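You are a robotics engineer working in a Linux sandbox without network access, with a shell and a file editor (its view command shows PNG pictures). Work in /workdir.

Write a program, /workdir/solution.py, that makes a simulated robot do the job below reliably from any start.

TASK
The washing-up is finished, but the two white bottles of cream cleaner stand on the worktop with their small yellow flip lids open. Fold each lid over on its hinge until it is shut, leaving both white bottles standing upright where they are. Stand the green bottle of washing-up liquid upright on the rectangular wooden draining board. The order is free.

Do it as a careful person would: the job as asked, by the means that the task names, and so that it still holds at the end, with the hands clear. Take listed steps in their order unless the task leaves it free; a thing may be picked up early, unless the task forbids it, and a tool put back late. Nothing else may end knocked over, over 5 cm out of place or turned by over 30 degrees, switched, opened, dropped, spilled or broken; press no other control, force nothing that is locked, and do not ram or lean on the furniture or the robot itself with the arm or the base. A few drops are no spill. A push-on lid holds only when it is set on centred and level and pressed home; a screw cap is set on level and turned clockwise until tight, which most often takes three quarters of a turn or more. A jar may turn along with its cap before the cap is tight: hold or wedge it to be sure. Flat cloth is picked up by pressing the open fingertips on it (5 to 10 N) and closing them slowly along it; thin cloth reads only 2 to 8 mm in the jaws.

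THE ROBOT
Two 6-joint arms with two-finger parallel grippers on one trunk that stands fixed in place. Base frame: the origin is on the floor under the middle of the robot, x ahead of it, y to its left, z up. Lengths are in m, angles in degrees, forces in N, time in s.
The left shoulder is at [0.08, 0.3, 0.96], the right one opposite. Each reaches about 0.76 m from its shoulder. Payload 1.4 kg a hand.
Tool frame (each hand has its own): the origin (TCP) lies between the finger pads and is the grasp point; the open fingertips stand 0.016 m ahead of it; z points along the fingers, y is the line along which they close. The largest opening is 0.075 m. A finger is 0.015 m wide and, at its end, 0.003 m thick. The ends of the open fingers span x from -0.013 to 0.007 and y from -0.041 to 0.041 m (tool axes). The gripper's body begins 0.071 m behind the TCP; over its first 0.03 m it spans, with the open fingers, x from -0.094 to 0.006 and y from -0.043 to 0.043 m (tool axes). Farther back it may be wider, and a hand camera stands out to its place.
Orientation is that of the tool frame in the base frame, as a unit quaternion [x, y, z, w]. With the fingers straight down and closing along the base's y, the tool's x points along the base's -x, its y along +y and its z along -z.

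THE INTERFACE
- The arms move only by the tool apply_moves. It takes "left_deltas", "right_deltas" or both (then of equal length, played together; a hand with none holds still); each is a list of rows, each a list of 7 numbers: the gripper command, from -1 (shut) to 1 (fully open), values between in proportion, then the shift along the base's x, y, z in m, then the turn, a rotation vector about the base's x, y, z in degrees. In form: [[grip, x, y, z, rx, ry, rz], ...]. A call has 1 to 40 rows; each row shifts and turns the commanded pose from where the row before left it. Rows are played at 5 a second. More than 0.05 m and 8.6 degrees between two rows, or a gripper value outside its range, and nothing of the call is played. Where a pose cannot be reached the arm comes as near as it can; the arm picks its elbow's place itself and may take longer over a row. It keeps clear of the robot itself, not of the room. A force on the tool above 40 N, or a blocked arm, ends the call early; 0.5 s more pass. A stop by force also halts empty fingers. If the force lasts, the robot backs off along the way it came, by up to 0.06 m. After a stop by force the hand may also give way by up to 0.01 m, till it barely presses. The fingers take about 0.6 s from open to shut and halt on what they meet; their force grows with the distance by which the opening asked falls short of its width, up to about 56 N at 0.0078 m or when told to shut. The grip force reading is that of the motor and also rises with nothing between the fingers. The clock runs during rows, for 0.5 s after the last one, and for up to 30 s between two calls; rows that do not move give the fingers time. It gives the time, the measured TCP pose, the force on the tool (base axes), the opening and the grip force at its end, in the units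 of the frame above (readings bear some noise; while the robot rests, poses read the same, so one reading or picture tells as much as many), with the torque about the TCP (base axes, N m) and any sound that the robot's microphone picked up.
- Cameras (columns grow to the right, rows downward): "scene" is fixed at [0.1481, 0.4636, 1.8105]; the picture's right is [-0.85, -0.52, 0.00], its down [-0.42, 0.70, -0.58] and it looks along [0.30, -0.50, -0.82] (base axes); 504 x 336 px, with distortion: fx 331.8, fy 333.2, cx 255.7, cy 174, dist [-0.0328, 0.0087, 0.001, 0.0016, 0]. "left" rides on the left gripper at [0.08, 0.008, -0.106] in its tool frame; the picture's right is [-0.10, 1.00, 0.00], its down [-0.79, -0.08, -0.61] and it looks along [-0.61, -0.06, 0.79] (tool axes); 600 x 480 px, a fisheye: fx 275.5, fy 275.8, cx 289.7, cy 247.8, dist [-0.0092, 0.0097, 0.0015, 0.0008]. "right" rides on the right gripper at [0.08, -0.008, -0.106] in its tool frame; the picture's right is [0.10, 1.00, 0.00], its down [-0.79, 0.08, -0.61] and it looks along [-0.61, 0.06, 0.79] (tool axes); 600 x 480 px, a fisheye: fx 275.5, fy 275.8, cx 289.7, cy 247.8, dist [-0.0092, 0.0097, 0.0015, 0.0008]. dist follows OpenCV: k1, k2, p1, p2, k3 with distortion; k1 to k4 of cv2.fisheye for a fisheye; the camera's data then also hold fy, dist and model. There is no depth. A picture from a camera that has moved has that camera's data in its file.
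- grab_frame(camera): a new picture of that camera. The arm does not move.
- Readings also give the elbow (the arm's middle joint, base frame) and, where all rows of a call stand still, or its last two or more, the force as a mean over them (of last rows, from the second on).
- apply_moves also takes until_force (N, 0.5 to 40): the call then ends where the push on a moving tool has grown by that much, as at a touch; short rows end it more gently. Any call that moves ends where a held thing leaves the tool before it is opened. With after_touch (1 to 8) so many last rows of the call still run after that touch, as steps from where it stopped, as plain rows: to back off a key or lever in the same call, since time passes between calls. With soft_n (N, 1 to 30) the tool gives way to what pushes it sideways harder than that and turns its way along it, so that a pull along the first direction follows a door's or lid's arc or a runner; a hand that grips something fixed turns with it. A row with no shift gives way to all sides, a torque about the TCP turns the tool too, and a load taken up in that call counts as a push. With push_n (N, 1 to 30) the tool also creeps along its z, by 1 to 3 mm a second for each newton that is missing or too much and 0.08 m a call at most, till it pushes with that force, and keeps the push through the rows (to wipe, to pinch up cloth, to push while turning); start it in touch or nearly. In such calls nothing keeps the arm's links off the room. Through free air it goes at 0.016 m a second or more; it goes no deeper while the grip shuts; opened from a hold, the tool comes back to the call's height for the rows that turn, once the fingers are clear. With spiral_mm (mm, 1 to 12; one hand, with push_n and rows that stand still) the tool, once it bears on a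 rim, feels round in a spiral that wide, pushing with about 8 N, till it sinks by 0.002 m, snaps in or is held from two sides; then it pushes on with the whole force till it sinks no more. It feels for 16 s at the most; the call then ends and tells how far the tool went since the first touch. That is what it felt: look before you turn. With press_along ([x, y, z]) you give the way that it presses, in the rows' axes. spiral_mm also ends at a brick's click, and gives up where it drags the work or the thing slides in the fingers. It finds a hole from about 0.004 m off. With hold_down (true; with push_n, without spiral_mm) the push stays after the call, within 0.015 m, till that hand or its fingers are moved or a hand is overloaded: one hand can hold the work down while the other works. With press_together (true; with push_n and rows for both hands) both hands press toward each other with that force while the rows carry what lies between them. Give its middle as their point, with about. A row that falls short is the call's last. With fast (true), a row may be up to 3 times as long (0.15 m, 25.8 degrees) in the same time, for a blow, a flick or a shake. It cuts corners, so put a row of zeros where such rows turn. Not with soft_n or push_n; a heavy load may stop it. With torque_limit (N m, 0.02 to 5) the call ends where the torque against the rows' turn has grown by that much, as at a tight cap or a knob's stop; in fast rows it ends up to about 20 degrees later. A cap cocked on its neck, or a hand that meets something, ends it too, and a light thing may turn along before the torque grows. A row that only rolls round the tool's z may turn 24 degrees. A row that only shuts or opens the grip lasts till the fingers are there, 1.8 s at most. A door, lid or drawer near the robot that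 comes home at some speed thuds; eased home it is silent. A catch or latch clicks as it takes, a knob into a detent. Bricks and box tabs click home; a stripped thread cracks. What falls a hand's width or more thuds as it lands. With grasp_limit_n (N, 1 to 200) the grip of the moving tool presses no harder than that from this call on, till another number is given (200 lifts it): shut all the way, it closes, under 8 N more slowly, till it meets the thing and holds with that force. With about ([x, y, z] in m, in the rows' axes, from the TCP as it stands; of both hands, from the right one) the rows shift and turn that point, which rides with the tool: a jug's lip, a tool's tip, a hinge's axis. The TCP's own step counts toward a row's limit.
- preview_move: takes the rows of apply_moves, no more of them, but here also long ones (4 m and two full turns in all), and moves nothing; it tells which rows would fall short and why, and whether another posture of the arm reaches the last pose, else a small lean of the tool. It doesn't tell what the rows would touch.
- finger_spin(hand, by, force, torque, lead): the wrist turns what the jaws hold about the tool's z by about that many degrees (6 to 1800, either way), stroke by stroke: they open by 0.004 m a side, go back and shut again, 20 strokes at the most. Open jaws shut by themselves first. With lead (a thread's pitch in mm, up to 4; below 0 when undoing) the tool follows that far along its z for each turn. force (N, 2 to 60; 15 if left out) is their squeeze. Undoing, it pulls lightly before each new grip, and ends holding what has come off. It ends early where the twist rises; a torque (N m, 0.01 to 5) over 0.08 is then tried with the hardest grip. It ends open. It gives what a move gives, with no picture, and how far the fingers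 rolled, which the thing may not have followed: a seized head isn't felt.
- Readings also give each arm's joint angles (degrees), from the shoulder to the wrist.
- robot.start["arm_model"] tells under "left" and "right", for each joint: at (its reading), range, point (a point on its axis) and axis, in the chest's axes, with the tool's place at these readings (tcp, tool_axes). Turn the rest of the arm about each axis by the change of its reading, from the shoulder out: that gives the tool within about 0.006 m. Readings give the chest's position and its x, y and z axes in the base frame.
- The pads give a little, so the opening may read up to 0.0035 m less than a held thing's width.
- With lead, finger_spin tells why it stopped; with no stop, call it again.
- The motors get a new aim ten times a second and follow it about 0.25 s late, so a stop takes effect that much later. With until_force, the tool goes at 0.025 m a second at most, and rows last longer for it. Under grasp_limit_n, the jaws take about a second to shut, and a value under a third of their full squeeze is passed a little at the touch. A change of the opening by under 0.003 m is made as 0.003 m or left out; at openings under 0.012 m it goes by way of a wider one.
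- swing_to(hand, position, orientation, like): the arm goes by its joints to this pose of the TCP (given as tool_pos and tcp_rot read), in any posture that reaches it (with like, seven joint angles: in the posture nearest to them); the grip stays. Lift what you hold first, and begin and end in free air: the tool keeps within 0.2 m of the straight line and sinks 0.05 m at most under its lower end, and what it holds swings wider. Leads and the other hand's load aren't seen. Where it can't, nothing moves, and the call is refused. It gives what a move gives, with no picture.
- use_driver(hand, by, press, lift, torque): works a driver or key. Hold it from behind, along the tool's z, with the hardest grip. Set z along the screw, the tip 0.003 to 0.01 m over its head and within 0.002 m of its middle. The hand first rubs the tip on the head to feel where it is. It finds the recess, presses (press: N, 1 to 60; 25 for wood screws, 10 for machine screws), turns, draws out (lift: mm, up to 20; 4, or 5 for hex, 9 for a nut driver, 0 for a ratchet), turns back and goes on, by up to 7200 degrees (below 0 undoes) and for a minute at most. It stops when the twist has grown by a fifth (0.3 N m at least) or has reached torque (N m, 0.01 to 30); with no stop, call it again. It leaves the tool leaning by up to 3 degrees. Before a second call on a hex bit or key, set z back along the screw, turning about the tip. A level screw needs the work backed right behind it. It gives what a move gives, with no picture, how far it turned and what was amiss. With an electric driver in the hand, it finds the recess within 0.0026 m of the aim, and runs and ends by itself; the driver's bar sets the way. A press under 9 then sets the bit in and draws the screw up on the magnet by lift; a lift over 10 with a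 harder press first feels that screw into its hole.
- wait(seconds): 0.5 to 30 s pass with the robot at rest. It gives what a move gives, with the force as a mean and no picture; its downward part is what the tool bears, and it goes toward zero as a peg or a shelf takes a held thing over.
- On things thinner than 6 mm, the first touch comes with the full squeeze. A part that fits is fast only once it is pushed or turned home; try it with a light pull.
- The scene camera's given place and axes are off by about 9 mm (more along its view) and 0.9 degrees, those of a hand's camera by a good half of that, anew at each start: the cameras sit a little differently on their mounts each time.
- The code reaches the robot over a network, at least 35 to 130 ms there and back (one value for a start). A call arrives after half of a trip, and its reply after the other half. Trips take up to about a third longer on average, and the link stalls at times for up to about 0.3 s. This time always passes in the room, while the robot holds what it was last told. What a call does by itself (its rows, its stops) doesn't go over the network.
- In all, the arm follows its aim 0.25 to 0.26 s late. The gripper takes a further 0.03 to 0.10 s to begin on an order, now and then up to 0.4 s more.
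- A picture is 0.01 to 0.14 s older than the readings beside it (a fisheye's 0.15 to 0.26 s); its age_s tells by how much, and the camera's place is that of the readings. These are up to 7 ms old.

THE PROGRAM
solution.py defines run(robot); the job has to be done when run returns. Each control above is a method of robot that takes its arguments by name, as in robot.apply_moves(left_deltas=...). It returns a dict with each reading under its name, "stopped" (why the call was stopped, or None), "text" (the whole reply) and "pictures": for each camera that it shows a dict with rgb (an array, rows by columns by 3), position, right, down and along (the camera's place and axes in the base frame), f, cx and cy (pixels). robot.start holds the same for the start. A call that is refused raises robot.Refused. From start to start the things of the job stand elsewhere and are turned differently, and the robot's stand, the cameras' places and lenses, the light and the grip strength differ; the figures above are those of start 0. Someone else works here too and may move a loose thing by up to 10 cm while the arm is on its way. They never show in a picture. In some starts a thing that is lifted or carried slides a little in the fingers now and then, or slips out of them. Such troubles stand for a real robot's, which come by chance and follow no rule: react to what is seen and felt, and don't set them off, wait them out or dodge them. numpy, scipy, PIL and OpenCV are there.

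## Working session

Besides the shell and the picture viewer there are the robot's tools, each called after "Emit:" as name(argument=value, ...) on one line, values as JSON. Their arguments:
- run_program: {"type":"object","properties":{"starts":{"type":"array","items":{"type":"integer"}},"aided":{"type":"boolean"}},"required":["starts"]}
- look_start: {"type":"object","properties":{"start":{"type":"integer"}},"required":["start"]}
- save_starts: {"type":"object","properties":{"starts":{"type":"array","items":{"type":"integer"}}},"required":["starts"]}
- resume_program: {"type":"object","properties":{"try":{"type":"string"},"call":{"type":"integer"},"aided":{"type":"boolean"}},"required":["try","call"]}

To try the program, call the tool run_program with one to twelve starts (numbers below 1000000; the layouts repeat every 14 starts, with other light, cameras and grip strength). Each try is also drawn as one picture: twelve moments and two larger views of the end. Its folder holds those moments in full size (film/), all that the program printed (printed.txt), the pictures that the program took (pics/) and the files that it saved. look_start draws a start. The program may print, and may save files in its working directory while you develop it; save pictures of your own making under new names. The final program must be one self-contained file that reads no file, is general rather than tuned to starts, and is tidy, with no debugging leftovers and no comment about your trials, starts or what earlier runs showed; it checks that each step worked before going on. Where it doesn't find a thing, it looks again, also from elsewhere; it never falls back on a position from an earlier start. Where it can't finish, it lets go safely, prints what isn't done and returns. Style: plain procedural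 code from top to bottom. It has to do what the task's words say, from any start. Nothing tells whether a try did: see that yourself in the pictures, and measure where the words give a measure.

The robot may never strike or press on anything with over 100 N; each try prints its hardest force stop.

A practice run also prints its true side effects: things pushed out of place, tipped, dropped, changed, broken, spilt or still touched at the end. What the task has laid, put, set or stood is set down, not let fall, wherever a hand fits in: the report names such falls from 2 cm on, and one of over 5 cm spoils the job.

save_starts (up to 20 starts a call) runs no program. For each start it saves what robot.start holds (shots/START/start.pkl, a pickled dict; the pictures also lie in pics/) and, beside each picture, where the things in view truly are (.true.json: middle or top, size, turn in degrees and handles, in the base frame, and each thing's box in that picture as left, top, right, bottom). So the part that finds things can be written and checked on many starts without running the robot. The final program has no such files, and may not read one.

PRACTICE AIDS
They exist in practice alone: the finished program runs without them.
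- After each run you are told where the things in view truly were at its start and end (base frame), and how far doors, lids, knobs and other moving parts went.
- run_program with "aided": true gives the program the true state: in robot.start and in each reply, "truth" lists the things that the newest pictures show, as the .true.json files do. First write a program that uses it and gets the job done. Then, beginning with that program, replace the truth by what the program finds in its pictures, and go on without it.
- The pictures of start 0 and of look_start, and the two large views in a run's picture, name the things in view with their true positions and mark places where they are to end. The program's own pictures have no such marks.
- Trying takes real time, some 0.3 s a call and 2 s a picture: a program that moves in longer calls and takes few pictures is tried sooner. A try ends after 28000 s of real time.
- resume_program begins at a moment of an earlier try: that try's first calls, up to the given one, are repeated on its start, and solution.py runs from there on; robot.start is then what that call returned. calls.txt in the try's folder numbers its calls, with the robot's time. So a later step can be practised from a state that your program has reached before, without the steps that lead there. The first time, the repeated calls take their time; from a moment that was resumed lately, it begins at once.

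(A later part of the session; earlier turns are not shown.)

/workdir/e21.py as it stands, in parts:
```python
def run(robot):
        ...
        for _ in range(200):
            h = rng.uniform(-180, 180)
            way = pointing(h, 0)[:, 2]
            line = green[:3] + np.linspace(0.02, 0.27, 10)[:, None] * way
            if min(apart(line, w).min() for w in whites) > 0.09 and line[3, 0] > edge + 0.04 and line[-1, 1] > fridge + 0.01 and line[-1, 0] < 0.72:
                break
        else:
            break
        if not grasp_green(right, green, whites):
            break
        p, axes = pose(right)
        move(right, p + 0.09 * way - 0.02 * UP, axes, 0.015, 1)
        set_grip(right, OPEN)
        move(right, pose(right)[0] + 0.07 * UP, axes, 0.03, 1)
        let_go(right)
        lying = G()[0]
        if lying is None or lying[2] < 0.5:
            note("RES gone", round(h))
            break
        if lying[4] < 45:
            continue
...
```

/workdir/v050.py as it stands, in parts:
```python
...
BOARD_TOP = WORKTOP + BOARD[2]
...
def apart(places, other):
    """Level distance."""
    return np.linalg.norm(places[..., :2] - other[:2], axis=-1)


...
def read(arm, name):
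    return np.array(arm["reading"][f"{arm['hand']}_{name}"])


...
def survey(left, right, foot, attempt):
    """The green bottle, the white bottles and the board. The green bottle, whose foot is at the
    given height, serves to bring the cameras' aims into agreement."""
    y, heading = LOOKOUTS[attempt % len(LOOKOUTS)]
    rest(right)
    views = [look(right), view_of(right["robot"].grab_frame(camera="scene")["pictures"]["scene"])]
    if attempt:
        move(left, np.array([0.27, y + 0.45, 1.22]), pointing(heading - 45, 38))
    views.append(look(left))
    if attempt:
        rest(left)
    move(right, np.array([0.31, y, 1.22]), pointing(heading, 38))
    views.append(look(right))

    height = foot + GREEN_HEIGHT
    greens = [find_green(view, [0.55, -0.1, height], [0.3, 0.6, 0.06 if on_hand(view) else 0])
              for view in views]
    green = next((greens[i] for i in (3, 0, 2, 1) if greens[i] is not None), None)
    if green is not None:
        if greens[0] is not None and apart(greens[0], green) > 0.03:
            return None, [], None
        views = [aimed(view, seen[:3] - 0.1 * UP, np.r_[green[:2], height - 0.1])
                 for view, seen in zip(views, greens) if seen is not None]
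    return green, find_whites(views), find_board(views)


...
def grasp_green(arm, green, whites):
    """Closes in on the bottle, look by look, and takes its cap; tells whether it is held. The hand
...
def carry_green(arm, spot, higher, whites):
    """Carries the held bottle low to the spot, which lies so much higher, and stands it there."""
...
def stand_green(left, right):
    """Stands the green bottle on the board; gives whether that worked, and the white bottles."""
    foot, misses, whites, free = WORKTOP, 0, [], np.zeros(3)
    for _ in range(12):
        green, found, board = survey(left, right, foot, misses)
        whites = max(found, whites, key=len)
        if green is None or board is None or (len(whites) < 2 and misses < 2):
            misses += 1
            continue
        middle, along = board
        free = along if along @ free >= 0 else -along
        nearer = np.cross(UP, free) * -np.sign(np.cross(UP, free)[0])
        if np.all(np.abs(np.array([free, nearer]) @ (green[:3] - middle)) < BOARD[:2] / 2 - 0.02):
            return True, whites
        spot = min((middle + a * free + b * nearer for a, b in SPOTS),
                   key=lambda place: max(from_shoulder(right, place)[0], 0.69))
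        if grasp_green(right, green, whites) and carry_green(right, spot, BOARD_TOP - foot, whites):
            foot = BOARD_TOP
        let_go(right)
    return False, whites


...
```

Emit:
run_program(starts=[3000,3001,3002,3003,3004,3005,3006,3007,3008,3009,3010,3011])

```text
start 3000: the program ran to its end; ended at 120 s after 72 calls; force stops 0; side effects: none; picture: runs/056_start3000/film.png
truly, at the start (base frame, m): cream cleaner flip lid middle [0.517, 0.141, 1.122], turned to 120.0 degrees (shut 0.0, open 150.0); second cream cleaner flip lid middle [0.497, -0.059, 1.122], turned to 120.0 degrees (shut 0.0, open 150.0); washing-up liquid middle [0.514, -0.214, 1.012], turned -156.0 degrees; draining board middle [0.75, -0.119, 0.91], turned -90.0 degrees; magnetic card middle [0.457, -0.398, 1.13], turned -180.0 degrees; cream cleaner middle [0.55, 0.141, 1.003], turned 90.0 degrees; cream cleaner middle [0.53, -0.059, 1.003], turned 90.0 degrees; magnetic card middle [0.541, -0.398, 1.135], turned 180.0 degrees; end top drawer middle [0.61, -0.077, 0.735], slid to 0.0 (shut 0.0, open 0.4); sink cupboard right door middle [0.423, 0.398, 0.481], turned to 0.0 degrees (shut 0.0, open 100.0)
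truly, at the end (base frame, m): cream cleaner flip lid middle [0.55, 0.141, 1.11], turned to -0.0 degrees (shut 0.0, open 150.0); second cream cleaner flip lid middle [0.53, -0.059, 1.11], turned to -0.0 degrees (shut 0.0, open 150.0); washing-up liquid middle [0.746, -0.2, 1.033], turned -158.0 degrees; draining board middle [0.75, -0.119, 0.91], turned -90.0 degrees; magnetic card middle [0.457, -0.398, 1.13], turned -180.0 degrees; magnetic note pad middle [0.476, -0.398, 1.291], turned -180.0 degrees; magnetic card middle [0.541, -0.398, 1.135], turned 180.0 degrees; cream cleaner middle [0.55, 0.141, 1.003], turned 90.0 degrees; magnetic card middle [0.445, -0.398, 1.425], turned -180.0 degrees; cream cleaner middle [0.53, -0.059, 1.003], turned 90.0 degrees; magnetic landscape picture middle [0.618, -0.398, 1.274], turned -180.0 degrees; magnetic card middle [0.458, -0.398, 1.506], turned -180.0 degrees
truly, parts that move: cream cleaner flip lid turns from 0 (shut) to 150 (open) degrees: 120 at the start, -0 to 120 on the way, -0 at the end; second cream cleaner flip lid turns from 0 (shut) to 150 (open) degrees: 120 at the start, -0 to 120 on the way, -0 at the end; end top drawer slides from 0 (shut) to 400 (open) mm: 0 at the start, 0 to 0 on the way, 0 at the end; sink cupboard right door turns from 0 (shut) to 100 (open) degrees: 0 at the start, 0 to 0 on the way, 0 at the end; microwave timer turns from 0 (shut) to 280 (open) degrees: 0 at the start, 0 to 0 on the way, 0 at the end; worktop light switch turns from -10 (shut) to 10 (open) degrees: 10 at the start, 10 to 10 on the way, 10 at the end

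start 3001: the program ran to its end; ended at 120 s after 73 calls; force stops 0; side effects: none; picture: runs/056_start3001/film.png
truly, at the start (base frame, m): cream cleaner flip lid middle [0.517, 0.141, 1.122], turned to 120.0 degrees (shut 0.0, open 150.0); second cream cleaner flip lid middle [0.497, -0.059, 1.122], turned to 120.0 degrees (shut 0.0, open 150.0); washing-up liquid middle [0.506, -0.163, 1.012], turned -82.0 degrees; draining board middle [0.75, -0.119, 0.91], turned -90.0 degrees; cream cleaner middle [0.55, 0.141, 1.003], turned 90.0 degrees; cream cleaner middle [0.53, -0.059, 1.003], turned 90.0 degrees; end top drawer middle [0.61, -0.177, 0.735], slid to 0.0 (shut 0.0, open 0.4); sink cupboard right door middle [0.423, 0.298, 0.481], turned to 0.0 degrees (shut 0.0, open 100.0)
truly, at the end (base frame, m): cream cleaner flip lid middle [0.55, 0.141, 1.11], turned to -0.0 degrees (shut 0.0, open 150.0); second cream cleaner flip lid middle [0.53, -0.059, 1.11], turned to -0.0 degrees (shut 0.0, open 150.0); washing-up liquid middle [0.74, -0.222, 1.033], turned -92.0 degrees; draining board middle [0.75, -0.119, 0.91], turned -90.0 degrees; magnetic card middle [0.457, -0.498, 1.13], turned -180.0 degrees; magnetic note pad middle [0.476, -0.498, 1.291], turned -180.0 degrees; cream cleaner middle [0.55, 0.141, 1.003], turned 90.0 degrees; magnetic card middle [0.541, -0.498, 1.135], turned 180.0 degrees; cream cleaner middle [0.53, -0.059, 1.003], turned 90.0 degrees; magnetic card middle [0.445, -0.498, 1.425], turned -180.0 degrees; magnetic landscape picture middle [0.618, -0.498, 1.274], turned -180.0 degrees
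truly, parts that move: cream cleaner flip lid turns from 0 (shut) to 150 (open) degrees: 120 at the start, -0 to 120 on the way, -0 at the end; second cream cleaner flip lid turns from 0 (shut) to 150 (open) degrees: 120 at the start, -0 to 120 on the way, -0 at the end; end top drawer slides from 0 (shut) to 400 (open) mm: 0 at the start, 0 to 0 on the way, 0 at the end; sink cupboard right door turns from 0 (shut) to 100 (open) degrees: 0 at the start, 0 to 0 on the way, 0 at the end; worktop light switch turns from -10 (shut) to 10 (open) degrees: 10 at the start, 10 to 10 on the way, 10 at the end; microwave timer turns from 0 (shut) to 280 (open) degrees: 0 at the start, 0 to 0 on the way, 0 at the end

start 3002: the simulator could not run this start; take another

start 3003: the program ran to its end; ended at 118 s after 73 calls; force stops 0; side effects: none; picture: runs/056_start3003/film.png
truly, at the start (base frame, m): cream cleaner flip lid middle [0.517, 0.21, 1.122], turned to 120.0 degrees (shut 0.0, open 150.0); second cream cleaner flip lid middle [0.497, 0.01, 1.122], turned to 120.0 degrees (shut 0.0, open 150.0); washing-up liquid middle [0.459, -0.127, 1.012], turned -64.0 degrees; draining board middle [0.75, -0.05, 0.91], turned -90.0 degrees; cream cleaner middle [0.55, 0.21, 1.003], turned 90.0 degrees; end top drawer middle [0.61, -0.277, 0.735], slid to 0.0 (shut 0.0, open 0.4); cream cleaner middle [0.53, 0.01, 1.003], turned 90.0 degrees; sink cupboard right door middle [0.423, 0.198, 0.481], turned to 0.0 degrees (shut 0.0, open 100.0)
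truly, at the end (base frame, m): cream cleaner flip lid middle [0.55, 0.21, 1.11], turned to -0.0 degrees (shut 0.0, open 150.0); second cream cleaner flip lid middle [0.53, 0.01, 1.11], turned to -0.0 degrees (shut 0.0, open 150.0); washing-up liquid middle [0.713, -0.138, 1.032], turned -71.0 degrees; draining board middle [0.75, -0.05, 0.91], turned -90.0 degrees; cream cleaner middle [0.55, 0.21, 1.003], turned 90.0 degrees; magnetic card middle [0.457, -0.598, 1.13], turned -180.0 degrees; cream cleaner middle [0.53, 0.01, 1.003], turned 90.0 degrees; magnetic note pad middle [0.476, -0.598, 1.291], turned -180.0 degrees; magnetic card middle [0.541, -0.598, 1.135], turned 180.0 degrees
truly, parts that move: cream cleaner flip lid turns from 0 (shut) to 150 (open) degrees: 120 at the start, -0 to 120 on the way, -0 at the end; second cream cleaner flip lid turns from 0 (shut) to 150 (open) degrees: 120 at the start, -0 to 120 on the way, -0 at the end; end top drawer slides from 0 (shut) to 400 (open) mm: 0 at the start, 0 to 0 on the way, 0 at the end; sink cupboard right door turns from 0 (shut) to 100 (open) degrees: 0 at the start, 0 to 0 on the way, 0 at the end; microwave timer turns from 0 (shut) to 280 (open) degrees: 0 at the start, 0 to 0 on the way, 0 at the end; worktop light switch turns from -10 (shut) to 10 (open) degrees: 10 at the start, 10 to 10 on the way, 10 at the end

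start 3004: the program ran to its end; ended at 122 s after 76 calls; force stops 0; side effects: none; picture: runs/056_start3004/film.png
truly, at the start (base frame, m): cream cleaner flip lid middle [0.5, 0.27, 1.122], turned to 120.0 degrees (shut 0.0, open 150.0); second cream cleaner flip lid middle [0.48, 0.07, 1.122], turned to 120.0 degrees (shut 0.0, open 150.0); washing-up liquid middle [0.405, -0.195, 1.012], turned -48.0 degrees; draining board middle [0.733, 0.01, 0.91], turned -90.0 degrees; magnetic card middle [0.491, -0.448, 1.135], turned 180.0 degrees; magnetic card middle [0.652, -0.448, 1.121], turned 180.0 degrees; magnetic landscape picture middle [0.568, -0.448, 1.274], turned -180.0 degrees; magnetic note pad middle [0.426, -0.448, 1.291], turned -180.0 degrees; cream cleaner middle [0.533, 0.27, 1.003], turned 90.0 degrees; end top drawer middle [0.56, -0.127, 0.735], slid to 0.0 (shut 0.0, open 0.4); magnetic card middle [0.781, -0.448, 1.222], turned -180.0 degrees; cream cleaner middle [0.513, 0.07, 1.003], turned 90.0 degrees; magnetic card middle [0.719, -0.448, 1.369], turned 180.0 degrees; magnetic card middle [0.788, -0.448, 1.326], turned 180.0 degrees; pastry brush middle [0.734, 0.077, 1.05], turned -67.0 degrees
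truly, at the end (base frame, m): cream cleaner flip lid middle [0.533, 0.27, 1.11], turned to -0.0 degrees (shut 0.0, open 150.0); second cream cleaner flip lid middle [0.513, 0.07, 1.11], turned to -0.0 degrees (shut 0.0, open 150.0); washing-up liquid middle [0.706, -0.105, 1.032], turned -49.0 degrees; draining board middle [0.733, 0.01, 0.91], turned -90.0 degrees; magnetic card middle [0.407, -0.448, 1.13], turned -180.0 degrees; magnetic note pad middle [0.426, -0.448, 1.291], turned -180.0 degrees; magnetic card middle [0.491, -0.448, 1.135], turned 180.0 degrees; cream cleaner middle [0.533, 0.27, 1.003], turned 90.0 degrees; cream cleaner middle [0.513, 0.07, 1.003], turned 90.0 degrees; magnetic card middle [0.395, -0.448, 1.425], turned -180.0 degrees; magnetic landscape picture middle [0.568, -0.448, 1.274], turned -180.0 degrees; magnetic card middle [0.652, -0.448, 1.121], turned 180.0 degrees; magnetic card middle [0.408, -0.448, 1.506], turned -180.0 degrees
truly, parts that move: cream cleaner flip lid turns from 0 (shut) to 150 (open) degrees: 120 at the start, -0 to 120 on the way, -0 at the end; second cream cleaner flip lid turns from 0 (shut) to 150 (open) degrees: 120 at the start, -0 to 120 on the way, -0 at the end; end top drawer slides from 0 (shut) to 400 (open) mm: 0 at the start, 0 to 0 on the way, 0 at the end; microwave timer turns from 0 (shut) to 280 (open) degrees: 0 at the start, 0 to 0 on the way, 0 at the end

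start 3005: the program ran to its end; ended at 118 s after 76 calls; force stops 0; side effects: none; picture: runs/056_start3005/film.png
truly, at the start (base frame, m): cream cleaner flip lid middle [0.467, 0.1, 1.122], turned to 120.0 degrees (shut 0.0, open 150.0); second cream cleaner flip lid middle [0.447, -0.1, 1.122], turned to 120.0 degrees (shut 0.0, open 150.0); washing-up liquid middle [0.455, -0.308, 1.013], turned -21.0 degrees; draining board middle [0.7, -0.16, 0.91], turned -90.0 degrees; magnetic card middle [0.407, -0.498, 1.13], turned -180.0 degrees; cream cleaner middle [0.48, -0.1, 1.003], turned 90.0 degrees; magnetic card middle [0.491, -0.498, 1.135], turned 180.0 degrees; cream cleaner middle [0.5, 0.1, 1.003], turned 90.0 degrees; magnetic note pad middle [0.426, -0.498, 1.291], turned -180.0 degrees; magnetic card middle [0.652, -0.498, 1.121], turned 180.0 degrees; magnetic landscape picture middle [0.568, -0.498, 1.274], turned -180.0 degrees; wooden spatula middle [0.652, -0.053, 1.056], turned 164.0 degrees; end top drawer middle [0.56, -0.177, 0.735], slid to 0.0 (shut 0.0, open 0.4); enamel jug middle [0.656, -0.08, 1.02], turned -148.0 degrees; pastry brush middle [0.701, -0.093, 1.05], turned -67.0 degrees; wooden spoon middle [0.705, -0.029, 1.06], turned 63.0 degrees
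truly, at the end (base frame, m): cream cleaner flip lid middle [0.5, 0.1, 1.11], turned to -0.0 degrees (shut 0.0, open 150.0); second cream cleaner flip lid middle [0.48, -0.1, 1.11], turned to -0.0 degrees (shut 0.0, open 150.0); washing-up liquid middle [0.697, -0.248, 1.033], turned -14.0 degrees; draining board middle [0.7, -0.16, 0.91], turned -90.0 degrees; magnetic card middle [0.407, -0.498, 1.13], turned -180.0 degrees; magnetic card middle [0.491, -0.498, 1.135], turned 180.0 degrees; magnetic note pad middle [0.426, -0.498, 1.291], turned -180.0 degrees; cream cleaner middle [0.48, -0.1, 1.003], turned 90.0 degrees; cream cleaner middle [0.5, 0.1, 1.003], turned 90.0 degrees; magnetic card middle [0.395, -0.498, 1.425], turned -180.0 degrees; magnetic landscape picture middle [0.568, -0.498, 1.274], turned -180.0 degrees; magnetic card middle [0.652, -0.498, 1.121], turned 180.0 degrees
truly, parts that move: cream cleaner flip lid turns from 0 (shut) to 150 (open) degrees: 120 at the start, -0 to 120 on the way, -0 at the end; second cream cleaner flip lid turns from 0 (shut) to 150 (open) degrees: 120 at the start, -0 to 120 on the way, -0 at the end; end top drawer slides from 0 (shut) to 400 (open) mm: 0 at the start, 0 to 0 on the way, 0 at the end; worktop light switch turns from -10 (shut) to 10 (open) degrees: 10 at the start, 10 to 10 on the way, 10 at the end; microwave timer turns from 0 (shut) to 280 (open) degrees: 0 at the start, 0 to 0 on the way, 0 at the end

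start 3006: the program ran to its end; ended at 124 s after 73 calls; force stops 0; side effects: none; picture: runs/056_start3006/film.png
truly, at the start (base frame, m): cream cleaner flip lid middle [0.517, 0.149, 1.122], turned to 120.0 degrees (shut 0.0, open 150.0); second cream cleaner flip lid middle [0.497, -0.051, 1.122], turned to 120.0 degrees (shut 0.0, open 150.0); washing-up liquid middle [0.412, -0.22, 1.012], turned 46.0 degrees; draining board middle [0.75, -0.111, 0.91], turned -90.0 degrees; magnetic card middle [0.457, -0.398, 1.13], turned -180.0 degrees; magnetic card middle [0.541, -0.398, 1.135], turned 180.0 degrees; magnetic card middle [0.702, -0.398, 1.121], turned 180.0 degrees; cream cleaner middle [0.53, -0.051, 1.003], turned 90.0 degrees; magnetic note pad middle [0.476, -0.398, 1.291], turned -180.0 degrees; magnetic landscape picture middle [0.618, -0.398, 1.274], turned -180.0 degrees; cream cleaner middle [0.55, 0.149, 1.003], turned 90.0 degrees; wooden spatula middle [0.702, -0.004, 1.056], turned 164.0 degrees; pastry brush middle [0.751, -0.044, 1.05], turned -67.0 degrees; enamel jug middle [0.706, -0.031, 1.02], turned -148.0 degrees; end top drawer middle [0.61, -0.077, 0.735], slid to 0.0 (shut 0.0, open 0.4); magnetic card middle [0.831, -0.398, 1.222], turned -180.0 degrees
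truly, at the end (base frame, m): cream cleaner flip lid middle [0.55, 0.149, 1.11], turned to -0.0 degrees (shut 0.0, open 150.0); second cream cleaner flip lid middle [0.53, -0.051, 1.11], turned to -0.0 degrees (shut 0.0, open 150.0); washing-up liquid middle [0.737, -0.206, 1.033], turned 41.0 degrees; draining board middle [0.75, -0.111, 0.91], turned -90.0 degrees; magnetic card middle [0.457, -0.398, 1.13], turned -180.0 degrees; magnetic note pad middle [0.476, -0.398, 1.291], turned -180.0 degrees; magnetic card middle [0.541, -0.398, 1.135], turned 180.0 degrees; cream cleaner middle [0.55, 0.149, 1.003], turned 90.0 degrees; magnetic card middle [0.445, -0.398, 1.425], turned -180.0 degrees; cream cleaner middle [0.53, -0.051, 1.003], turned 90.0 degrees; magnetic landscape picture middle [0.618, -0.398, 1.274], turned -180.0 degrees; magnetic card middle [0.458, -0.398, 1.506], turned -180.0 degrees
truly, parts that move: cream cleaner flip lid turns from 0 (shut) to 150 (open) degrees: 120 at the start, -0 to 120 on the way, -0 at the end; second cream cleaner flip lid turns from 0 (shut) to 150 (open) degrees: 120 at the start, -0 to 120 on the way, -0 at the end; end top drawer slides from 0 (shut) to 400 (open) mm: 0 at the start, 0 to 0 on the way, 0 at the end; worktop light switch turns from -10 (shut) to 10 (open) degrees: 10 at the start, 10 to 10 on the way, 10 at the end

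start 3007: the program ran to its end; ended at 238 s after 176 calls; force stops 0; side effects: none; picture: runs/056_start3007/film.png
truly, at the start (base frame, m): cream cleaner flip lid middle [0.517, 0.351, 1.122], turned to 120.0 degrees (shut 0.0, open 150.0); second cream cleaner flip lid middle [0.497, 0.151, 1.122], turned to 120.0 degrees (shut 0.0, open 150.0); washing-up liquid middle [0.497, -0.141, 1.012], turned 98.0 degrees; draining board middle [0.75, 0.091, 0.91], turned -90.0 degrees; cream cleaner middle [0.55, 0.351, 1.003], turned 90.0 degrees; cream cleaner middle [0.53, 0.151, 1.003], turned 90.0 degrees; magnetic card middle [0.457, -0.498, 1.13], turned -180.0 degrees; end top drawer middle [0.61, -0.177, 0.735], slid to 0.0 (shut 0.0, open 0.4); magnetic card middle [0.541, -0.498, 1.135], turned 180.0 degrees; sink cupboard right door middle [0.423, 0.298, 0.481], turned to 0.0 degrees (shut 0.0, open 100.0); wooden spatula middle [0.702, 0.198, 1.056], turned 164.0 degrees
truly, at the end (base frame, m): cream cleaner flip lid middle [0.55, 0.351, 1.11], turned to -0.0 degrees (shut 0.0, open 150.0); second cream cleaner flip lid middle [0.53, 0.151, 1.11], turned to -0.0 degrees (shut 0.0, open 150.0); washing-up liquid middle [0.719, -0.033, 1.032], turned 100.0 degrees; draining board middle [0.75, 0.091, 0.91], turned -90.0 degrees; magnetic card middle [0.457, -0.498, 1.13], turned -180.0 degrees; cream cleaner middle [0.55, 0.351, 1.003], turned 90.0 degrees; cream cleaner middle [0.53, 0.151, 1.003], turned 90.0 degrees; magnetic note pad middle [0.476, -0.498, 1.291], turned -180.0 degrees; magnetic card middle [0.541, -0.498, 1.135], turned 180.0 degrees; magnetic card middle [0.445, -0.498, 1.425], turned -180.0 degrees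; magnetic landscape picture middle [0.618, -0.498, 1.274], turned -180.0 degrees
truly, parts that move: cream cleaner flip lid turns from 0 (shut) to 150 (open) degrees: 120 at the start, -0 to 120 on the way, -0 at the end; second cream cleaner flip lid turns from 0 (shut) to 150 (open) degrees: 120 at the start, -0 to 120 on the way, -0 at the end; end top drawer slides from 0 (shut) to 400 (open) mm: 0 at the start, 0 to 0 on the way, 0 at the end; sink cupboard right door turns from 0 (shut) to 100 (open) degrees: 0 at the start, 0 to 0 on the way, 0 at the end; worktop light switch turns from -10 (shut) to 10 (open) degrees: 10 at the start, 10 to 10 on the way, 10 at the end
Not done: the green bottle does not stand on the draining board.

start 3008: the program ran to its end; ended at 121 s after 73 calls; force stops 0; side effects: none; picture: runs/056_start3008/film.png
truly, at the start (base frame, m): cream cleaner flip lid middle [0.517, 0.023, 1.122], turned to 120.0 degrees (shut 0.0, open 150.0); second cream cleaner flip lid middle [0.497, -0.177, 1.122], turned to 120.0 degrees (shut 0.0, open 150.0); washing-up liquid middle [0.437, -0.333, 1.012], turned 117.0 degrees; draining board middle [0.75, -0.237, 0.91], turned -90.0 degrees; cream cleaner middle [0.53, -0.177, 1.003], turned 90.0 degrees; end top drawer middle [0.61, -0.177, 0.735], slid to 0.0 (shut 0.0, open 0.4); cream cleaner middle [0.55, 0.023, 1.003], turned 90.0 degrees; sink cupboard right door middle [0.423, 0.298, 0.481], turned to 0.0 degrees (shut 0.0, open 100.0); wooden spatula middle [0.702, -0.13, 1.056], turned 164.0 degrees
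truly, at the end (base frame, m): cream cleaner flip lid middle [0.55, 0.023, 1.11], turned to -0.0 degrees (shut 0.0, open 150.0); second cream cleaner flip lid middle [0.531, -0.177, 1.11], turned to -0.0 degrees (shut 0.0, open 150.0); washing-up liquid middle [0.728, -0.353, 1.032], turned 118.0 degrees; draining board middle [0.75, -0.237, 0.91], turned -90.0 degrees; magnetic card middle [0.457, -0.498, 1.13], turned -180.0 degrees; cream cleaner middle [0.53, -0.177, 1.003], turned 90.0 degrees; magnetic note pad middle [0.476, -0.498, 1.291], turned -180.0 degrees; magnetic card middle [0.541, -0.498, 1.135], turned 180.0 degrees; magnetic card middle [0.445, -0.498, 1.425], turned -180.0 degrees; cream cleaner middle [0.55, 0.023, 1.003], turned 90.0 degrees; magnetic landscape picture middle [0.618, -0.498, 1.274], turned -180.0 degrees
truly, parts that move: cream cleaner flip lid turns from 0 (shut) to 150 (open) degrees: 120 at the start, -0 to 120 on the way, -0 at the end; second cream cleaner flip lid turns from 0 (shut) to 150 (open) degrees: 120 at the start, -0 to 120 on the way, -0 at the end; end top drawer slides from 0 (shut) to 400 (open) mm: 0 at the start, 0 to 0 on the way, 0 at the end; sink cupboard right door turns from 0 (shut) to 100 (open) degrees: 0 at the start, 0 to 0 on the way, 0 at the end; worktop light switch turns from -10 (shut) to 10 (open) degrees: 10 at the start, 10 to 10 on the way, 10 at the end

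start 3009: the program ran to its end; ended at 151 s after 95 calls; force stops 0; side effects: none; picture: runs/056_start3009/film.png
truly, at the start (base frame, m): cream cleaner flip lid middle [0.517, 0.087, 1.122], turned to 120.0 degrees (shut 0.0, open 150.0); second cream cleaner flip lid middle [0.497, -0.113, 1.122], turned to 120.0 degrees (shut 0.0, open 150.0); washing-up liquid middle [0.404, -0.269, 1.012], turned -59.0 degrees; draining board middle [0.75, -0.173, 0.91], turned -90.0 degrees; cream cleaner middle [0.55, 0.087, 1.003], turned 90.0 degrees; cream cleaner middle [0.53, -0.113, 1.003], turned 90.0 degrees; end top drawer middle [0.61, -0.177, 0.735], slid to 0.0 (shut 0.0, open 0.4); sink cupboard right door middle [0.423, 0.298, 0.481], turned to 0.0 degrees (shut 0.0, open 100.0)
truly, at the end (base frame, m): cream cleaner flip lid middle [0.55, 0.087, 1.11], turned to -0.0 degrees (shut 0.0, open 150.0); second cream cleaner flip lid middle [0.53, -0.113, 1.11], turned to -0.0 degrees (shut 0.0, open 150.0); washing-up liquid middle [0.721, -0.266, 1.032], turned -60.0 degrees; draining board middle [0.75, -0.173, 0.91], turned -90.0 degrees; magnetic card middle [0.457, -0.498, 1.13], turned -180.0 degrees; magnetic note pad middle [0.476, -0.498, 1.291], turned -180.0 degrees; cream cleaner middle [0.53, -0.113, 1.003], turned 90.0 degrees; magnetic card middle [0.541, -0.498, 1.135], turned 180.0 degrees; cream cleaner middle [0.55, 0.087, 1.003], turned 90.0 degrees; magnetic card middle [0.445, -0.498, 1.425], turned -180.0 degrees; magnetic landscape picture middle [0.618, -0.498, 1.274], turned -180.0 degrees
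truly, parts that move: cream cleaner flip lid turns from 0 (shut) to 150 (open) degrees: 120 at the start, -0 to 120 on the way, -0 at the end; second cream cleaner flip lid turns from 0 (shut) to 150 (open) degrees: 120 at the start, -0 to 120 on the way, -0 at the end; end top drawer slides from 0 (shut) to 400 (open) mm: 0 at the start, 0 to 0 on the way, 0 at the end; sink cupboard right door turns from 0 (shut) to 100 (open) degrees: 0 at the start, 0 to 0 on the way, 0 at the end; microwave timer turns from 0 (shut) to 280 (open) degrees: 0 at the start, 0 to 0 on the way, 0 at the end

start 3010: the program ran to its end; ended at 128 s after 82 calls; force stops 0; side effects: none; picture: runs/056_start3010/film.png
truly, at the start (base frame, m): cream cleaner flip lid middle [0.517, 0.148, 1.122], turned to 120.0 degrees (shut 0.0, open 150.0); second cream cleaner flip lid middle [0.497, -0.052, 1.122], turned to 120.0 degrees (shut 0.0, open 150.0); washing-up liquid middle [0.523, -0.231, 1.012], turned 124.0 degrees; draining board middle [0.75, -0.112, 0.91], turned -90.0 degrees; cream cleaner middle [0.55, 0.148, 1.003], turned 90.0 degrees; end top drawer middle [0.61, -0.377, 0.735], slid to 0.0 (shut 0.0, open 0.4); cream cleaner middle [0.53, -0.052, 1.003], turned 90.0 degrees
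truly, at the end (base frame, m): cream cleaner flip lid middle [0.55, 0.148, 1.11], turned to -0.0 degrees (shut 0.0, open 150.0); second cream cleaner flip lid middle [0.53, -0.052, 1.11], turned to -0.0 degrees (shut 0.0, open 150.0); washing-up liquid middle [0.737, -0.203, 1.033], turned 123.0 degrees; draining board middle [0.75, -0.112, 0.91], turned -90.0 degrees; cream cleaner middle [0.55, 0.148, 1.003], turned 90.0 degrees; cream cleaner middle [0.53, -0.052, 1.003], turned 90.0 degrees
truly, parts that move: cream cleaner flip lid turns from 0 (shut) to 150 (open) degrees: 120 at the start, -0 to 120 on the way, -0 at the end; second cream cleaner flip lid turns from 0 (shut) to 150 (open) degrees: 120 at the start, -0 to 120 on the way, -0 at the end; end top drawer slides from 0 (shut) to 400 (open) mm: 0 at the start, 0 to 0 on the way, 0 at the end; worktop light switch turns from -10 (shut) to 10 (open) degrees: 10 at the start, 10 to 10 on the way, 10 at the end

start 3011: the program ran to its end; ended at 129 s after 85 calls; force stops 0; side effects: none; picture: runs/056_start3011/film.png
truly, at the start (base frame, m): cream cleaner flip lid middle [0.517, 0.17, 1.122], turned to 120.0 degrees (shut 0.0, open 150.0); second cream cleaner flip lid middle [0.497, -0.03, 1.122], turned to 120.0 degrees (shut 0.0, open 150.0); washing-up liquid middle [0.498, -0.241, 1.012], turned 124.0 degrees; draining board middle [0.75, -0.09, 0.91], turned -90.0 degrees; cream cleaner middle [0.55, 0.17, 1.003], turned 90.0 degrees; end top drawer middle [0.61, -0.277, 0.735], slid to 0.0 (shut 0.0, open 0.4); cream cleaner middle [0.53, -0.03, 1.003], turned 90.0 degrees; sink cupboard right door middle [0.423, 0.198, 0.481], turned to 0.0 degrees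 (shut 0.0, open 100.0)
truly, at the end (base frame, m): cream cleaner flip lid middle [0.551, 0.17, 1.11], turned to -0.0 degrees (shut 0.0, open 150.0); second cream cleaner flip lid middle [0.53, -0.03, 1.11], turned to -0.0 degrees (shut 0.0, open 150.0); washing-up liquid middle [0.705, -0.179, 1.032], turned 130.0 degrees; draining board middle [0.75, -0.09, 0.91], turned -90.0 degrees; cream cleaner middle [0.55, 0.17, 1.003], turned 90.0 degrees; magnetic card middle [0.457, -0.598, 1.13], turned -180.0 degrees; cream cleaner middle [0.53, -0.03, 1.003], turned 90.0 degrees; magnetic note pad middle [0.476, -0.598, 1.291], turned -180.0 degrees; magnetic card middle [0.541, -0.598, 1.135], turned 180.0 degrees
truly, parts that move: cream cleaner flip lid turns from 0 (shut) to 150 (open) degrees: 120 at the start, -0 to 120 on the way, -0 at the end; second cream cleaner flip lid turns from 0 (shut) to 150 (open) degrees: 120 at the start, -0 to 120 on the way, -0 at the end; end top drawer slides from 0 (shut) to 400 (open) mm: 0 at the start, 0 to 0 on the way, 0 at the end; sink cupboard right door turns from 0 (shut) to 100 (open) degrees: 0 at the start, 0 to 0 on the way, 0 at the end; microwave timer turns from 0 (shut) to 280 (open) degrees: 0 at the start, 0 to 0 on the way, 0 at the end; worktop light switch turns from -10 (shut) to 10 (open) degrees: 10 at the start, 10 to 10 on the way, 10 at the end
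```

```bash
cd /workdir; for s in 3007 3009; do echo == $s; awk '{printf "%s:%s%s ", $1, $2, ($4=="grab_frame"?"P":"")}' runs/056_start$s/calls.txt; echo; ls runs/056_start$s/pics | grep png | sed 's/.png//' | tr '\n' ' '; echo; done; cat runs/056_start3007/pics/009_right.json 2>/dev/null || ls runs/056_start3007/pics | head
```

```text
== 3007
1:1.8 2:3.4 3:4.6 4:6.5 5:8.1 6:9.9 7:10.9 8:11.0P 9:11.4P 10:11.5P 11:13.6 12:13.7P 13:19.2 14:19.3P 15:22.0 16:22.1P 17:24.7 18:25.7 19:25.8P 20:31.1 21:37.1 22:38.8 23:40.4 24:43.8 25:46.0 26:47.0 27:47.2P 28:47.3P 29:47.4P 30:49.4 31:49.5P 32:53.7 33:53.9P 34:54.0P 35:55.8 36:55.9P 37:57.9 38:59.4 39:59.5P 40:63.5 41:63.5P 42:63.7P 43:64.7 44:65.5 45:66.3 46:67.2 47:67.3P 48:68.5 49:70.5 50:70.6P 51:74.8 52:74.9P 53:75.0P 54:76.4 55:76.5P 56:78.0 57:79.6 58:79.7P 59:83.7 60:83.8P 61:84.0P 62:85.8 63:85.9P 64:87.7 65:89.1 66:89.2P 67:93.2 68:93.2P 69:93.4P 70:94.4 71:95.2 72:96.0 73:96.9 74:97.0P 75:98.2 76:100.2 77:100.3P 78:104.3 79:104.4P 80:104.6P 81:106.0 82:106.1P 83:107.5 84:109.1 85:109.2P 86:113.3 87:113.4P 88:113.5P 89:115.3 90:115.4P 91:117.2 92:118.7 93:118.7P 94:122.6 95:122.7P 96:122.8P 97:123.8 98:124.6 99:125.5 100:126.3 101:126.4P 102:127.6 103:129.7 104:129.8P 105:133.8 106:133.9P 107:134.1P 108:135.5 109:135.6P 110:137.1 111:138.8 112:138.8P 113:143.0 114:143.1P 115:143.3P 116:145.1 117:145.2P 118:147.1 119:148.5 120:148.6P 121:152.7 122:154.7 123:154.8P 124:157.7 125:157.8P 126:164.8 127:166.2 128:167.2 129:170.0 130:170.1P 131:172.5 132:174.3 133:175.7 134:176.9 135:177.0P 136:178.5 137:179.7 138:181.9 139:183.1 140:184.2 141:184.3P 142:185.7 143:187.0 144:188.1 145:189.7 146:189.8P 147:192.5 148:194.3 149:196.3 150:196.4P 151:199.2 152:200.4 153:200.5P 154:207.3 155:208.7 156:209.8 157:212.6 158:212.7P 159:215.0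 160:216.9 161:218.3 162:219.5 163:219.6P 164:221.2 165:222.4 166:224.8 167:226.1 168:227.1 169:227.2P 170:228.7 171:229.9 172:230.9 173:232.7 174:232.8P 175:235.7 176:237.5 
000_left 000_right 000_scene 009_right 010_scene 011_left 013_right 016_right 018_right 022_right 033_right 034_scene 035_left 037_right 040_right 041_scene 043_left 047_right 049_right 050_scene 055_left 059_right 061_right 062_scene 064_left 067_right 070_right 071_scene 073_left 077_right 079_right 080_scene 085_left 089_right 091_right 092_scene 094_left 097_right 100_right 101_scene 103_left 106_right 109_right 110_scene 115_left 119_right 121_right 122_scene 124_left 127_right 130_right 131_scene 133_left 136_right 140_left 142_left 148_left 154_left 161_left 166_left 171_left 174_left 180_left 186_left 192_left 198_left 
== 3009
1:1.8 2:3.3 3:4.9 4:6.6 5:8.2 6:9.9 7:10.9 8:10.9P 9:11.2P 10:11.3P 11:13.1 12:13.2P 13:18.7 14:18.7P 15:21.4 16:21.4P 17:24.1 18:25.1 19:25.1P 20:30.3 21:33.2 22:34.8 23:36.5 24:37.9 25:40.2 26:41.2 27:41.2P 28:41.3P 29:41.4P 30:43.3 31:43.4P 32:48.3 33:48.4P 34:50.9 35:51.0P 36:53.6 37:54.6 38:55.5 39:55.6P 40:61.0 41:68.0 42:69.5 43:71.1 44:74.4 45:76.5 46:77.5 47:77.5P 48:77.6P 49:77.6P 50:79.6 51:79.7P 52:83.8 53:86.0 54:86.0P 55:88.8 56:88.9P 57:95.5 58:96.9 59:97.8 60:100.6 61:100.6P 62:103.2 63:105.0 64:106.3 65:107.5 66:107.5P 67:109.0 68:110.1 69:111.1 70:112.6 71:112.7P 72:115.6 73:117.4 74:119.3 75:119.4P 76:122.0 77:122.9 78:123.0P 79:129.3 80:130.7 81:131.7 82:134.4 83:134.5P 84:136.5 85:138.3 86:139.6 87:140.8 88:140.8P 89:142.3 90:143.5 91:144.4 92:146.0 93:146.0P 94:149.3 95:151.0 
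000_left 000_right 000_scene 009_right 010_scene 011_left 013_right 016_right 018_right 022_right 032_right 033_scene 034_left 036_right 039_right 041_right 046_right 057_right 058_scene 059_left 061_right 065_left 067_left 075_left 081_left 087_left 092_right 095_right 101_right 107_right 113_right 
{"position": [0.1365, -0.2896, 1.1437], "right": [-0.0622, 0.9948, -0.0806], "down": [0.0007, 0.0808, 0.9968], "along": [0.9981, 0.062, -0.0057], "f": 275.5, "cx": 289.7, "cy": 247.8, "fy": 275.8, "dist": [-0.0092, 0.0097, 0.0015, 0.0008], "model": "fisheye", "age_s": 0.195}
```

View /workdir/runs/056_start3007/film.png

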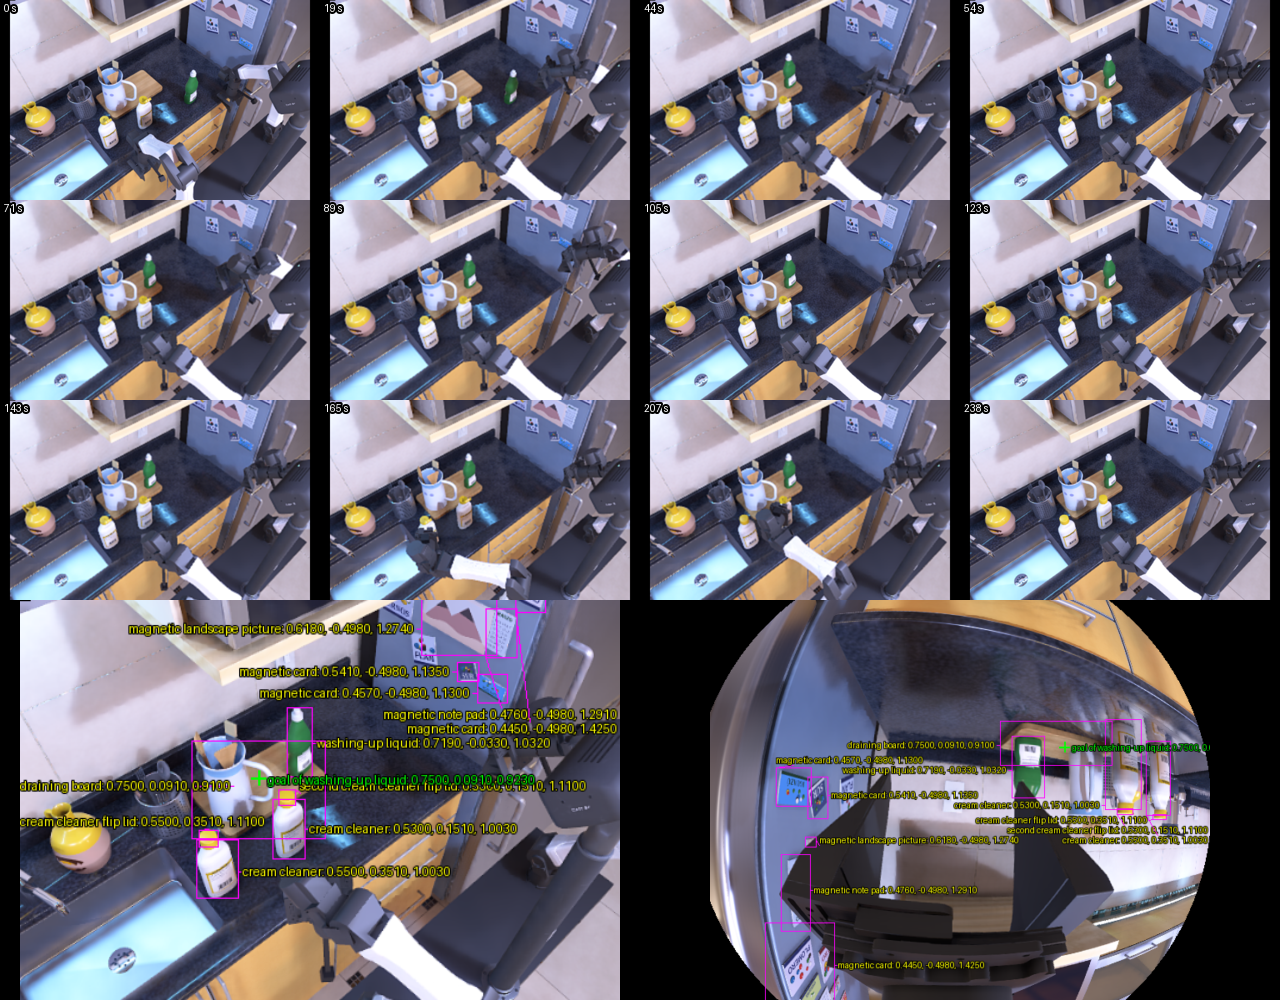

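Emit:
save_starts(starts=[3007])

```text
shots/3007: start.pkl, pics/000_scene.true.json, pics/000_right.true.json, pics/000_left.true.json
```

```bash
cd /workdir && cat > t60.py <<'E'
# t60.py RUN START : replays the surveys of a try without dbg from its pics
import sys,glob,json,pickle,runpy,cv2,numpy as np
from scipy.spatial.transform import Rotation as Ro
np.set_printoptions(precision=3,suppress=True,linewidth=200)
S=runpy.run_path('solution.py'); run,st=sys.argv[1:3]
s0=pickle.load(open(f'shots/{st}/start.pkl','rb'))
nom={}
for h in('left','right'):
    p=s0['pictures'][h]; A=Ro.from_quat(s0[h+'_tcp_rot']).as_matrix()
    nom[h]=((np.array(p['position'])-s0[h+'_tool_pos'])@A,np.array([p['right'],p['down'],p['along']])@A)
mount={};share={'left':-1,'right':-1}
def load(f):
    d=json.load(open(f[:-4]+'.json')); d={k:(np.array(v) if isinstance(v,list) else v) for k,v in d.items()}
    d.setdefault('model','pinhole'); d['rgb']=cv2.imread(f)[...,::-1].copy(); v=S['view_of'](d); h=f.split('_')[-1][:-4]
    if h=='scene': return v
    A=v['axes'].T@nom[h][1]; P=v['position']-A@nom[h][0]
    if share[h]<0.88:
        m,s=S['camera_mount'](v,P,A,0.0745)
        if s>share[h]: mount[h],share[h]=m,s; print('  mount',h,m[0],round(s,2))
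    return dict(v,position=P+A@mount[h][0],axes=mount[h][1]@A.T)
F=sorted(glob.glob(f'runs/{run}_start{st}/pics/*.png'))[3:]
V=[load(f) for f in F[:int(sys.argv[3])]]; n=0
for i,f in enumerate(F[:len(V)]):
    if 'scene' in f:
        views=V[i-1:i+3]; H=(0.9 if n==0 else 0.92)+0.196; n+=1
        G=[S['find_green'](v,[0.55,-0.1,H],[0.3,0.6,0.06 if S['on_hand'](v) else 0]) for v in views]
        print(f[-13:]); [print('   ',k,g) for k,g in enumerate(G)]
        g=next((G[k] for k in(3,0,2,1) if G[k] is not None),None)
        if g is not None:
            views=[S['aimed'](v,s[:3]-[0,0,.1],np.r_[g[:2],H-.1]) for v,s in zip(views,G) if s is not None]
            if G[0] is not None: print('    apart',S['apart'](G[0],g))
        print('    board',S['find_board'](views))
E
sleep 5; ls shots/3007; OMP_NUM_THREADS=1 python3 t60.py 056 3007 23
```

```text
pics
start.pkl
  mount right [ 0.07  -0.009 -0.095] 0.95
  mount left [ 0.073  0.009 -0.104] 0.77
  mount left [ 0.074  0.009 -0.104] 0.78
  mount left [ 0.074  0.009 -0.104] 0.95
010_scene.png
    0 [  0.51   -0.149   1.106  -0.829  -0.007 126.452]
    1 [ 0.482 -0.127  1.096 -0.262 -0.201 87.845]
    2 [ 0.489 -0.142  1.091 -2.109  0.099 91.438]
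    3 [ 0.51  -0.143  1.101  0.813 -0.625 94.35 ]
    apart 0.005286093639873056
    board (array([0.769, 0.088, 0.91 ]), array([ 0., -1.,  0.]))
034_scene.png
    0 [ 0.837  0.001  1.081 -2.319 -0.002 88.476]
    1 [ 0.703 -0.021  1.116  0.028 -0.106 92.597]
    2 [ 0.786 -0.096  1.098  0.094  0.111 36.258]
    3 [  0.706  -0.053   1.139  -1.041  -0.16  141.1  ]
    apart 0.14185532801110426
    board (array([0.742, 0.073, 0.91 ]), array([ 0., -1.,  0.]))
041_scene.png
    0 [ 0.814 -0.009  1.095 -2.195 -0.031 81.909]
    1 [ 0.703 -0.021  1.116  0.091 -0.109 92.696]
    2 [ 0.699 -0.03   1.103 -0.586 -0.072 94.7  ]
    3 [ 0.728 -0.052  1.125  0.493  0.037 99.135]
    apart 0.09608235122140471
    board (array([0.762, 0.075, 0.91 ]), array([ 0., -1.,  0.]))
050_scene.png
    0 [ 0.85   0.019  1.079 -3.778  0.014 77.917]
    1 [ 0.703 -0.021  1.116  0.167 -0.136 92.897]
    2 [  0.823  -0.148   1.063   0.521   0.036 164.245]
    3 [  0.73   -0.044   1.138   0.735   0.15  107.915]
    apart 0.13552260472208555
    board (array([0.766, 0.083, 0.91 ]), array([ 0., -1.,  0.]))
062_scene.png
    0 [ 0.838  0.004  1.086 -3.329 -0.058 89.835]
    1 [ 0.703 -0.021  1.116  0.139 -0.143 92.771]
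    2 [ 0.775 -0.09   1.089 -1.02  -0.04  36.45 ]
    3 [ 0.73  -0.047  1.131  0.257  0.063 99.686]
    apart 0.11917542689704065
    board (array([0.763, 0.08 , 0.91 ]), array([ 0., -1.,  0.]))
```

```bash
cd /workdir && cat > t61.py <<'E'
import sys
src=open('t60.py').read().split("V=[load")[0]; exec(src)
V={f[-13:-4].strip('/'):load(f) for f in F[:16]}
tiles=[]
for name in sys.argv[3:]:
    v=[V[k] for k in V if k.endswith(name)][0]
    g=S['find_green'](v,[0.55,-0.1,1.116],[0.3,0.6,0.06])
    c=S['project'](v,g[:3]-[0,0,.1]); z=5; x0,y0=int(c[0]-45),int(c[1]-65)
    im=cv2.resize(v['rgb'][y0:y0+130,x0:x0+90,::-1],None,fx=z,fy=z,interpolation=cv2.INTER_CUBIC)
    E=S['edge_points'](v,v['green']>0.5)
    for p in (E-[x0,y0]+.5)*z: cv2.circle(im,(int(p[0]),int(p[1])),2,(0,0,255),-1)
    for piece in S['green_shape'](g,False)[0]:
        q=(S['project'](v,g[:3]+piece@S['frame_of'](g).T)-[x0,y0]+.5)*z
        cv2.polylines(im,[cv2.convexHull(q.astype(np.int32))],True,(255,255,0),1)
    print(name,g); tiles.append(im[::-1,::-1])
cv2.imwrite('tmp/m.png',np.hstack(tiles))
E
OMP_NUM_THREADS=1 python3 t61.py 056 3007 033_right 035_left 037_right
```

```text
  mount right [ 0.07  -0.009 -0.095] 0.95
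  mount left [ 0.073  0.009 -0.104] 0.77
  mount left [ 0.074  0.009 -0.104] 0.78
  mount left [ 0.074  0.009 -0.104] 0.95
033_right [ 0.837  0.001  1.081 -2.319 -0.002 88.476]
035_left [ 0.786 -0.096  1.098  0.094  0.111 36.258]
037_right [  0.706  -0.053   1.139  -1.041  -0.16  141.1  ]
```

View /workdir/tmp/m.png

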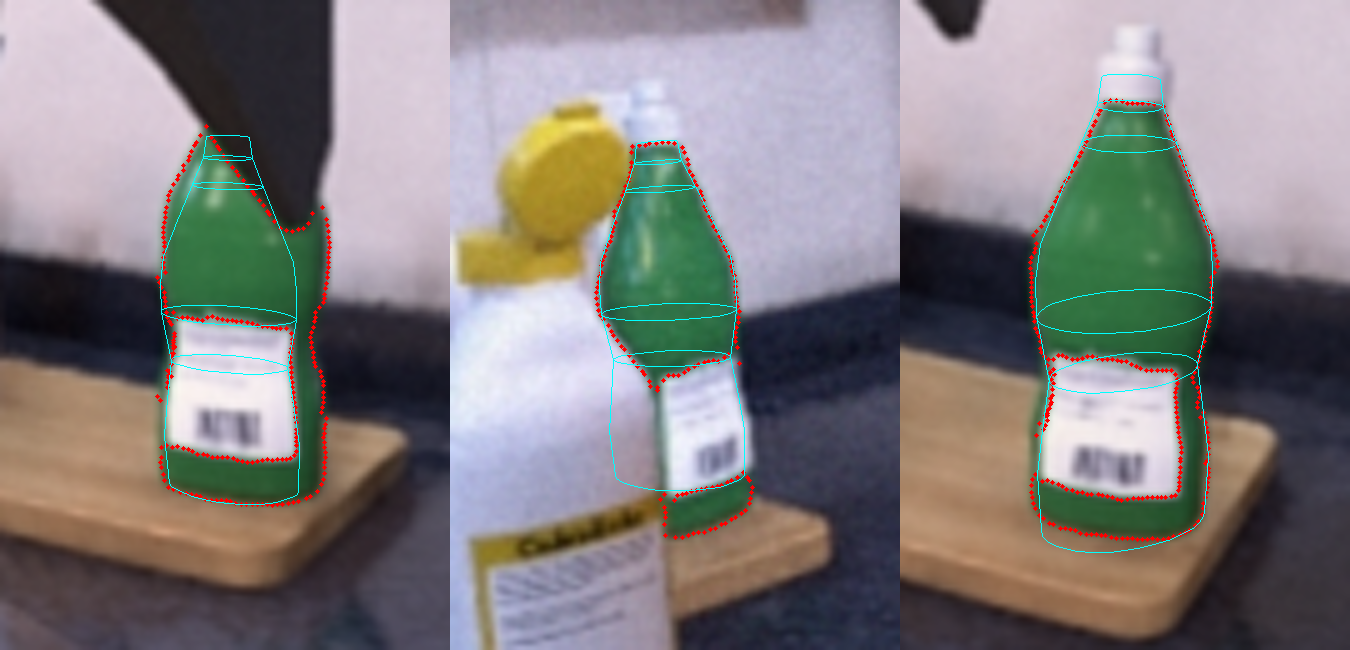

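```bash
cd /workdir && python3 - <<'E'
s=open('p2.py').read()
old='''    """The green bottle, the white bottles and the board. The green bottle, whose foot is at the
    given height, serves to bring the cameras' aims into agreement."""
'''
new='''    """The green bottle, the white bottles and the board. The green bottle, whose foot is at the
    given height, serves to bring the cameras' aims into agreement. If it seems to move between the
    pictures, a first attempt is void; later ones are not, since a finger may just be hiding it."""
'''
assert old in s; s=s.replace(old,new)
old='''        if greens[0] is not None and apart(greens[0], green) > 0.03:
'''
new='''        if not attempt and greens[0] is not None and apart(greens[0], green) > 0.03:
'''
assert old in s; s=s.replace(old,new)
old='''        if grasp_green(right, green, whites) and carry_green(right, spot, BOARD_TOP - foot, whites):
            foot = BOARD_TOP
'''
new='''        if not grasp_green(right, green, whites):
            misses += 1
        elif carry_green(right, spot, BOARD_TOP - foot, whites):
            foot = BOARD_TOP
'''
assert old in s; s=s.replace(old,new)
open('p2.py','w').write(s)
E
cat p1.py p2.py > v057.py; awk 'length>100' v057.py; diff v050.py v057.py; cp v057.py solution.py; OMP_NUM_THREADS=1 python3 smoke.py 036_start85
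```

```text
466c466,467
<     given height, serves to bring the cameras' aims into agreement."""
---
>     given height, serves to bring the cameras' aims into agreement. If it seems to move between the
>     pictures, a first attempt is void; later ones are not, since a finger may just be hiding it."""
483c484
<         if greens[0] is not None and apart(greens[0], green) > 0.03:
---
>         if not attempt and greens[0] is not None and apart(greens[0], green) > 0.03:
574c575,577
<         if grasp_green(right, green, whites) and carry_green(right, spot, BOARD_TOP - foot, whites):
---
>         if not grasp_green(right, green, whites):
>             misses += 1
>         elif carry_green(right, spot, BOARD_TOP - foot, whites):
r8 s9 l10 r12 r14 r16 r19 r19 r19 r27 s28 l34 r31 l34 l36 l40 l46 l46 r27 s28 l34 r31 l34 l36 l40 l46 l46 r27 s28 l29 r31 l34 l36 l46 l51 l56 r60 r63 r67 r72 r77 
smoke done 90 moves
```

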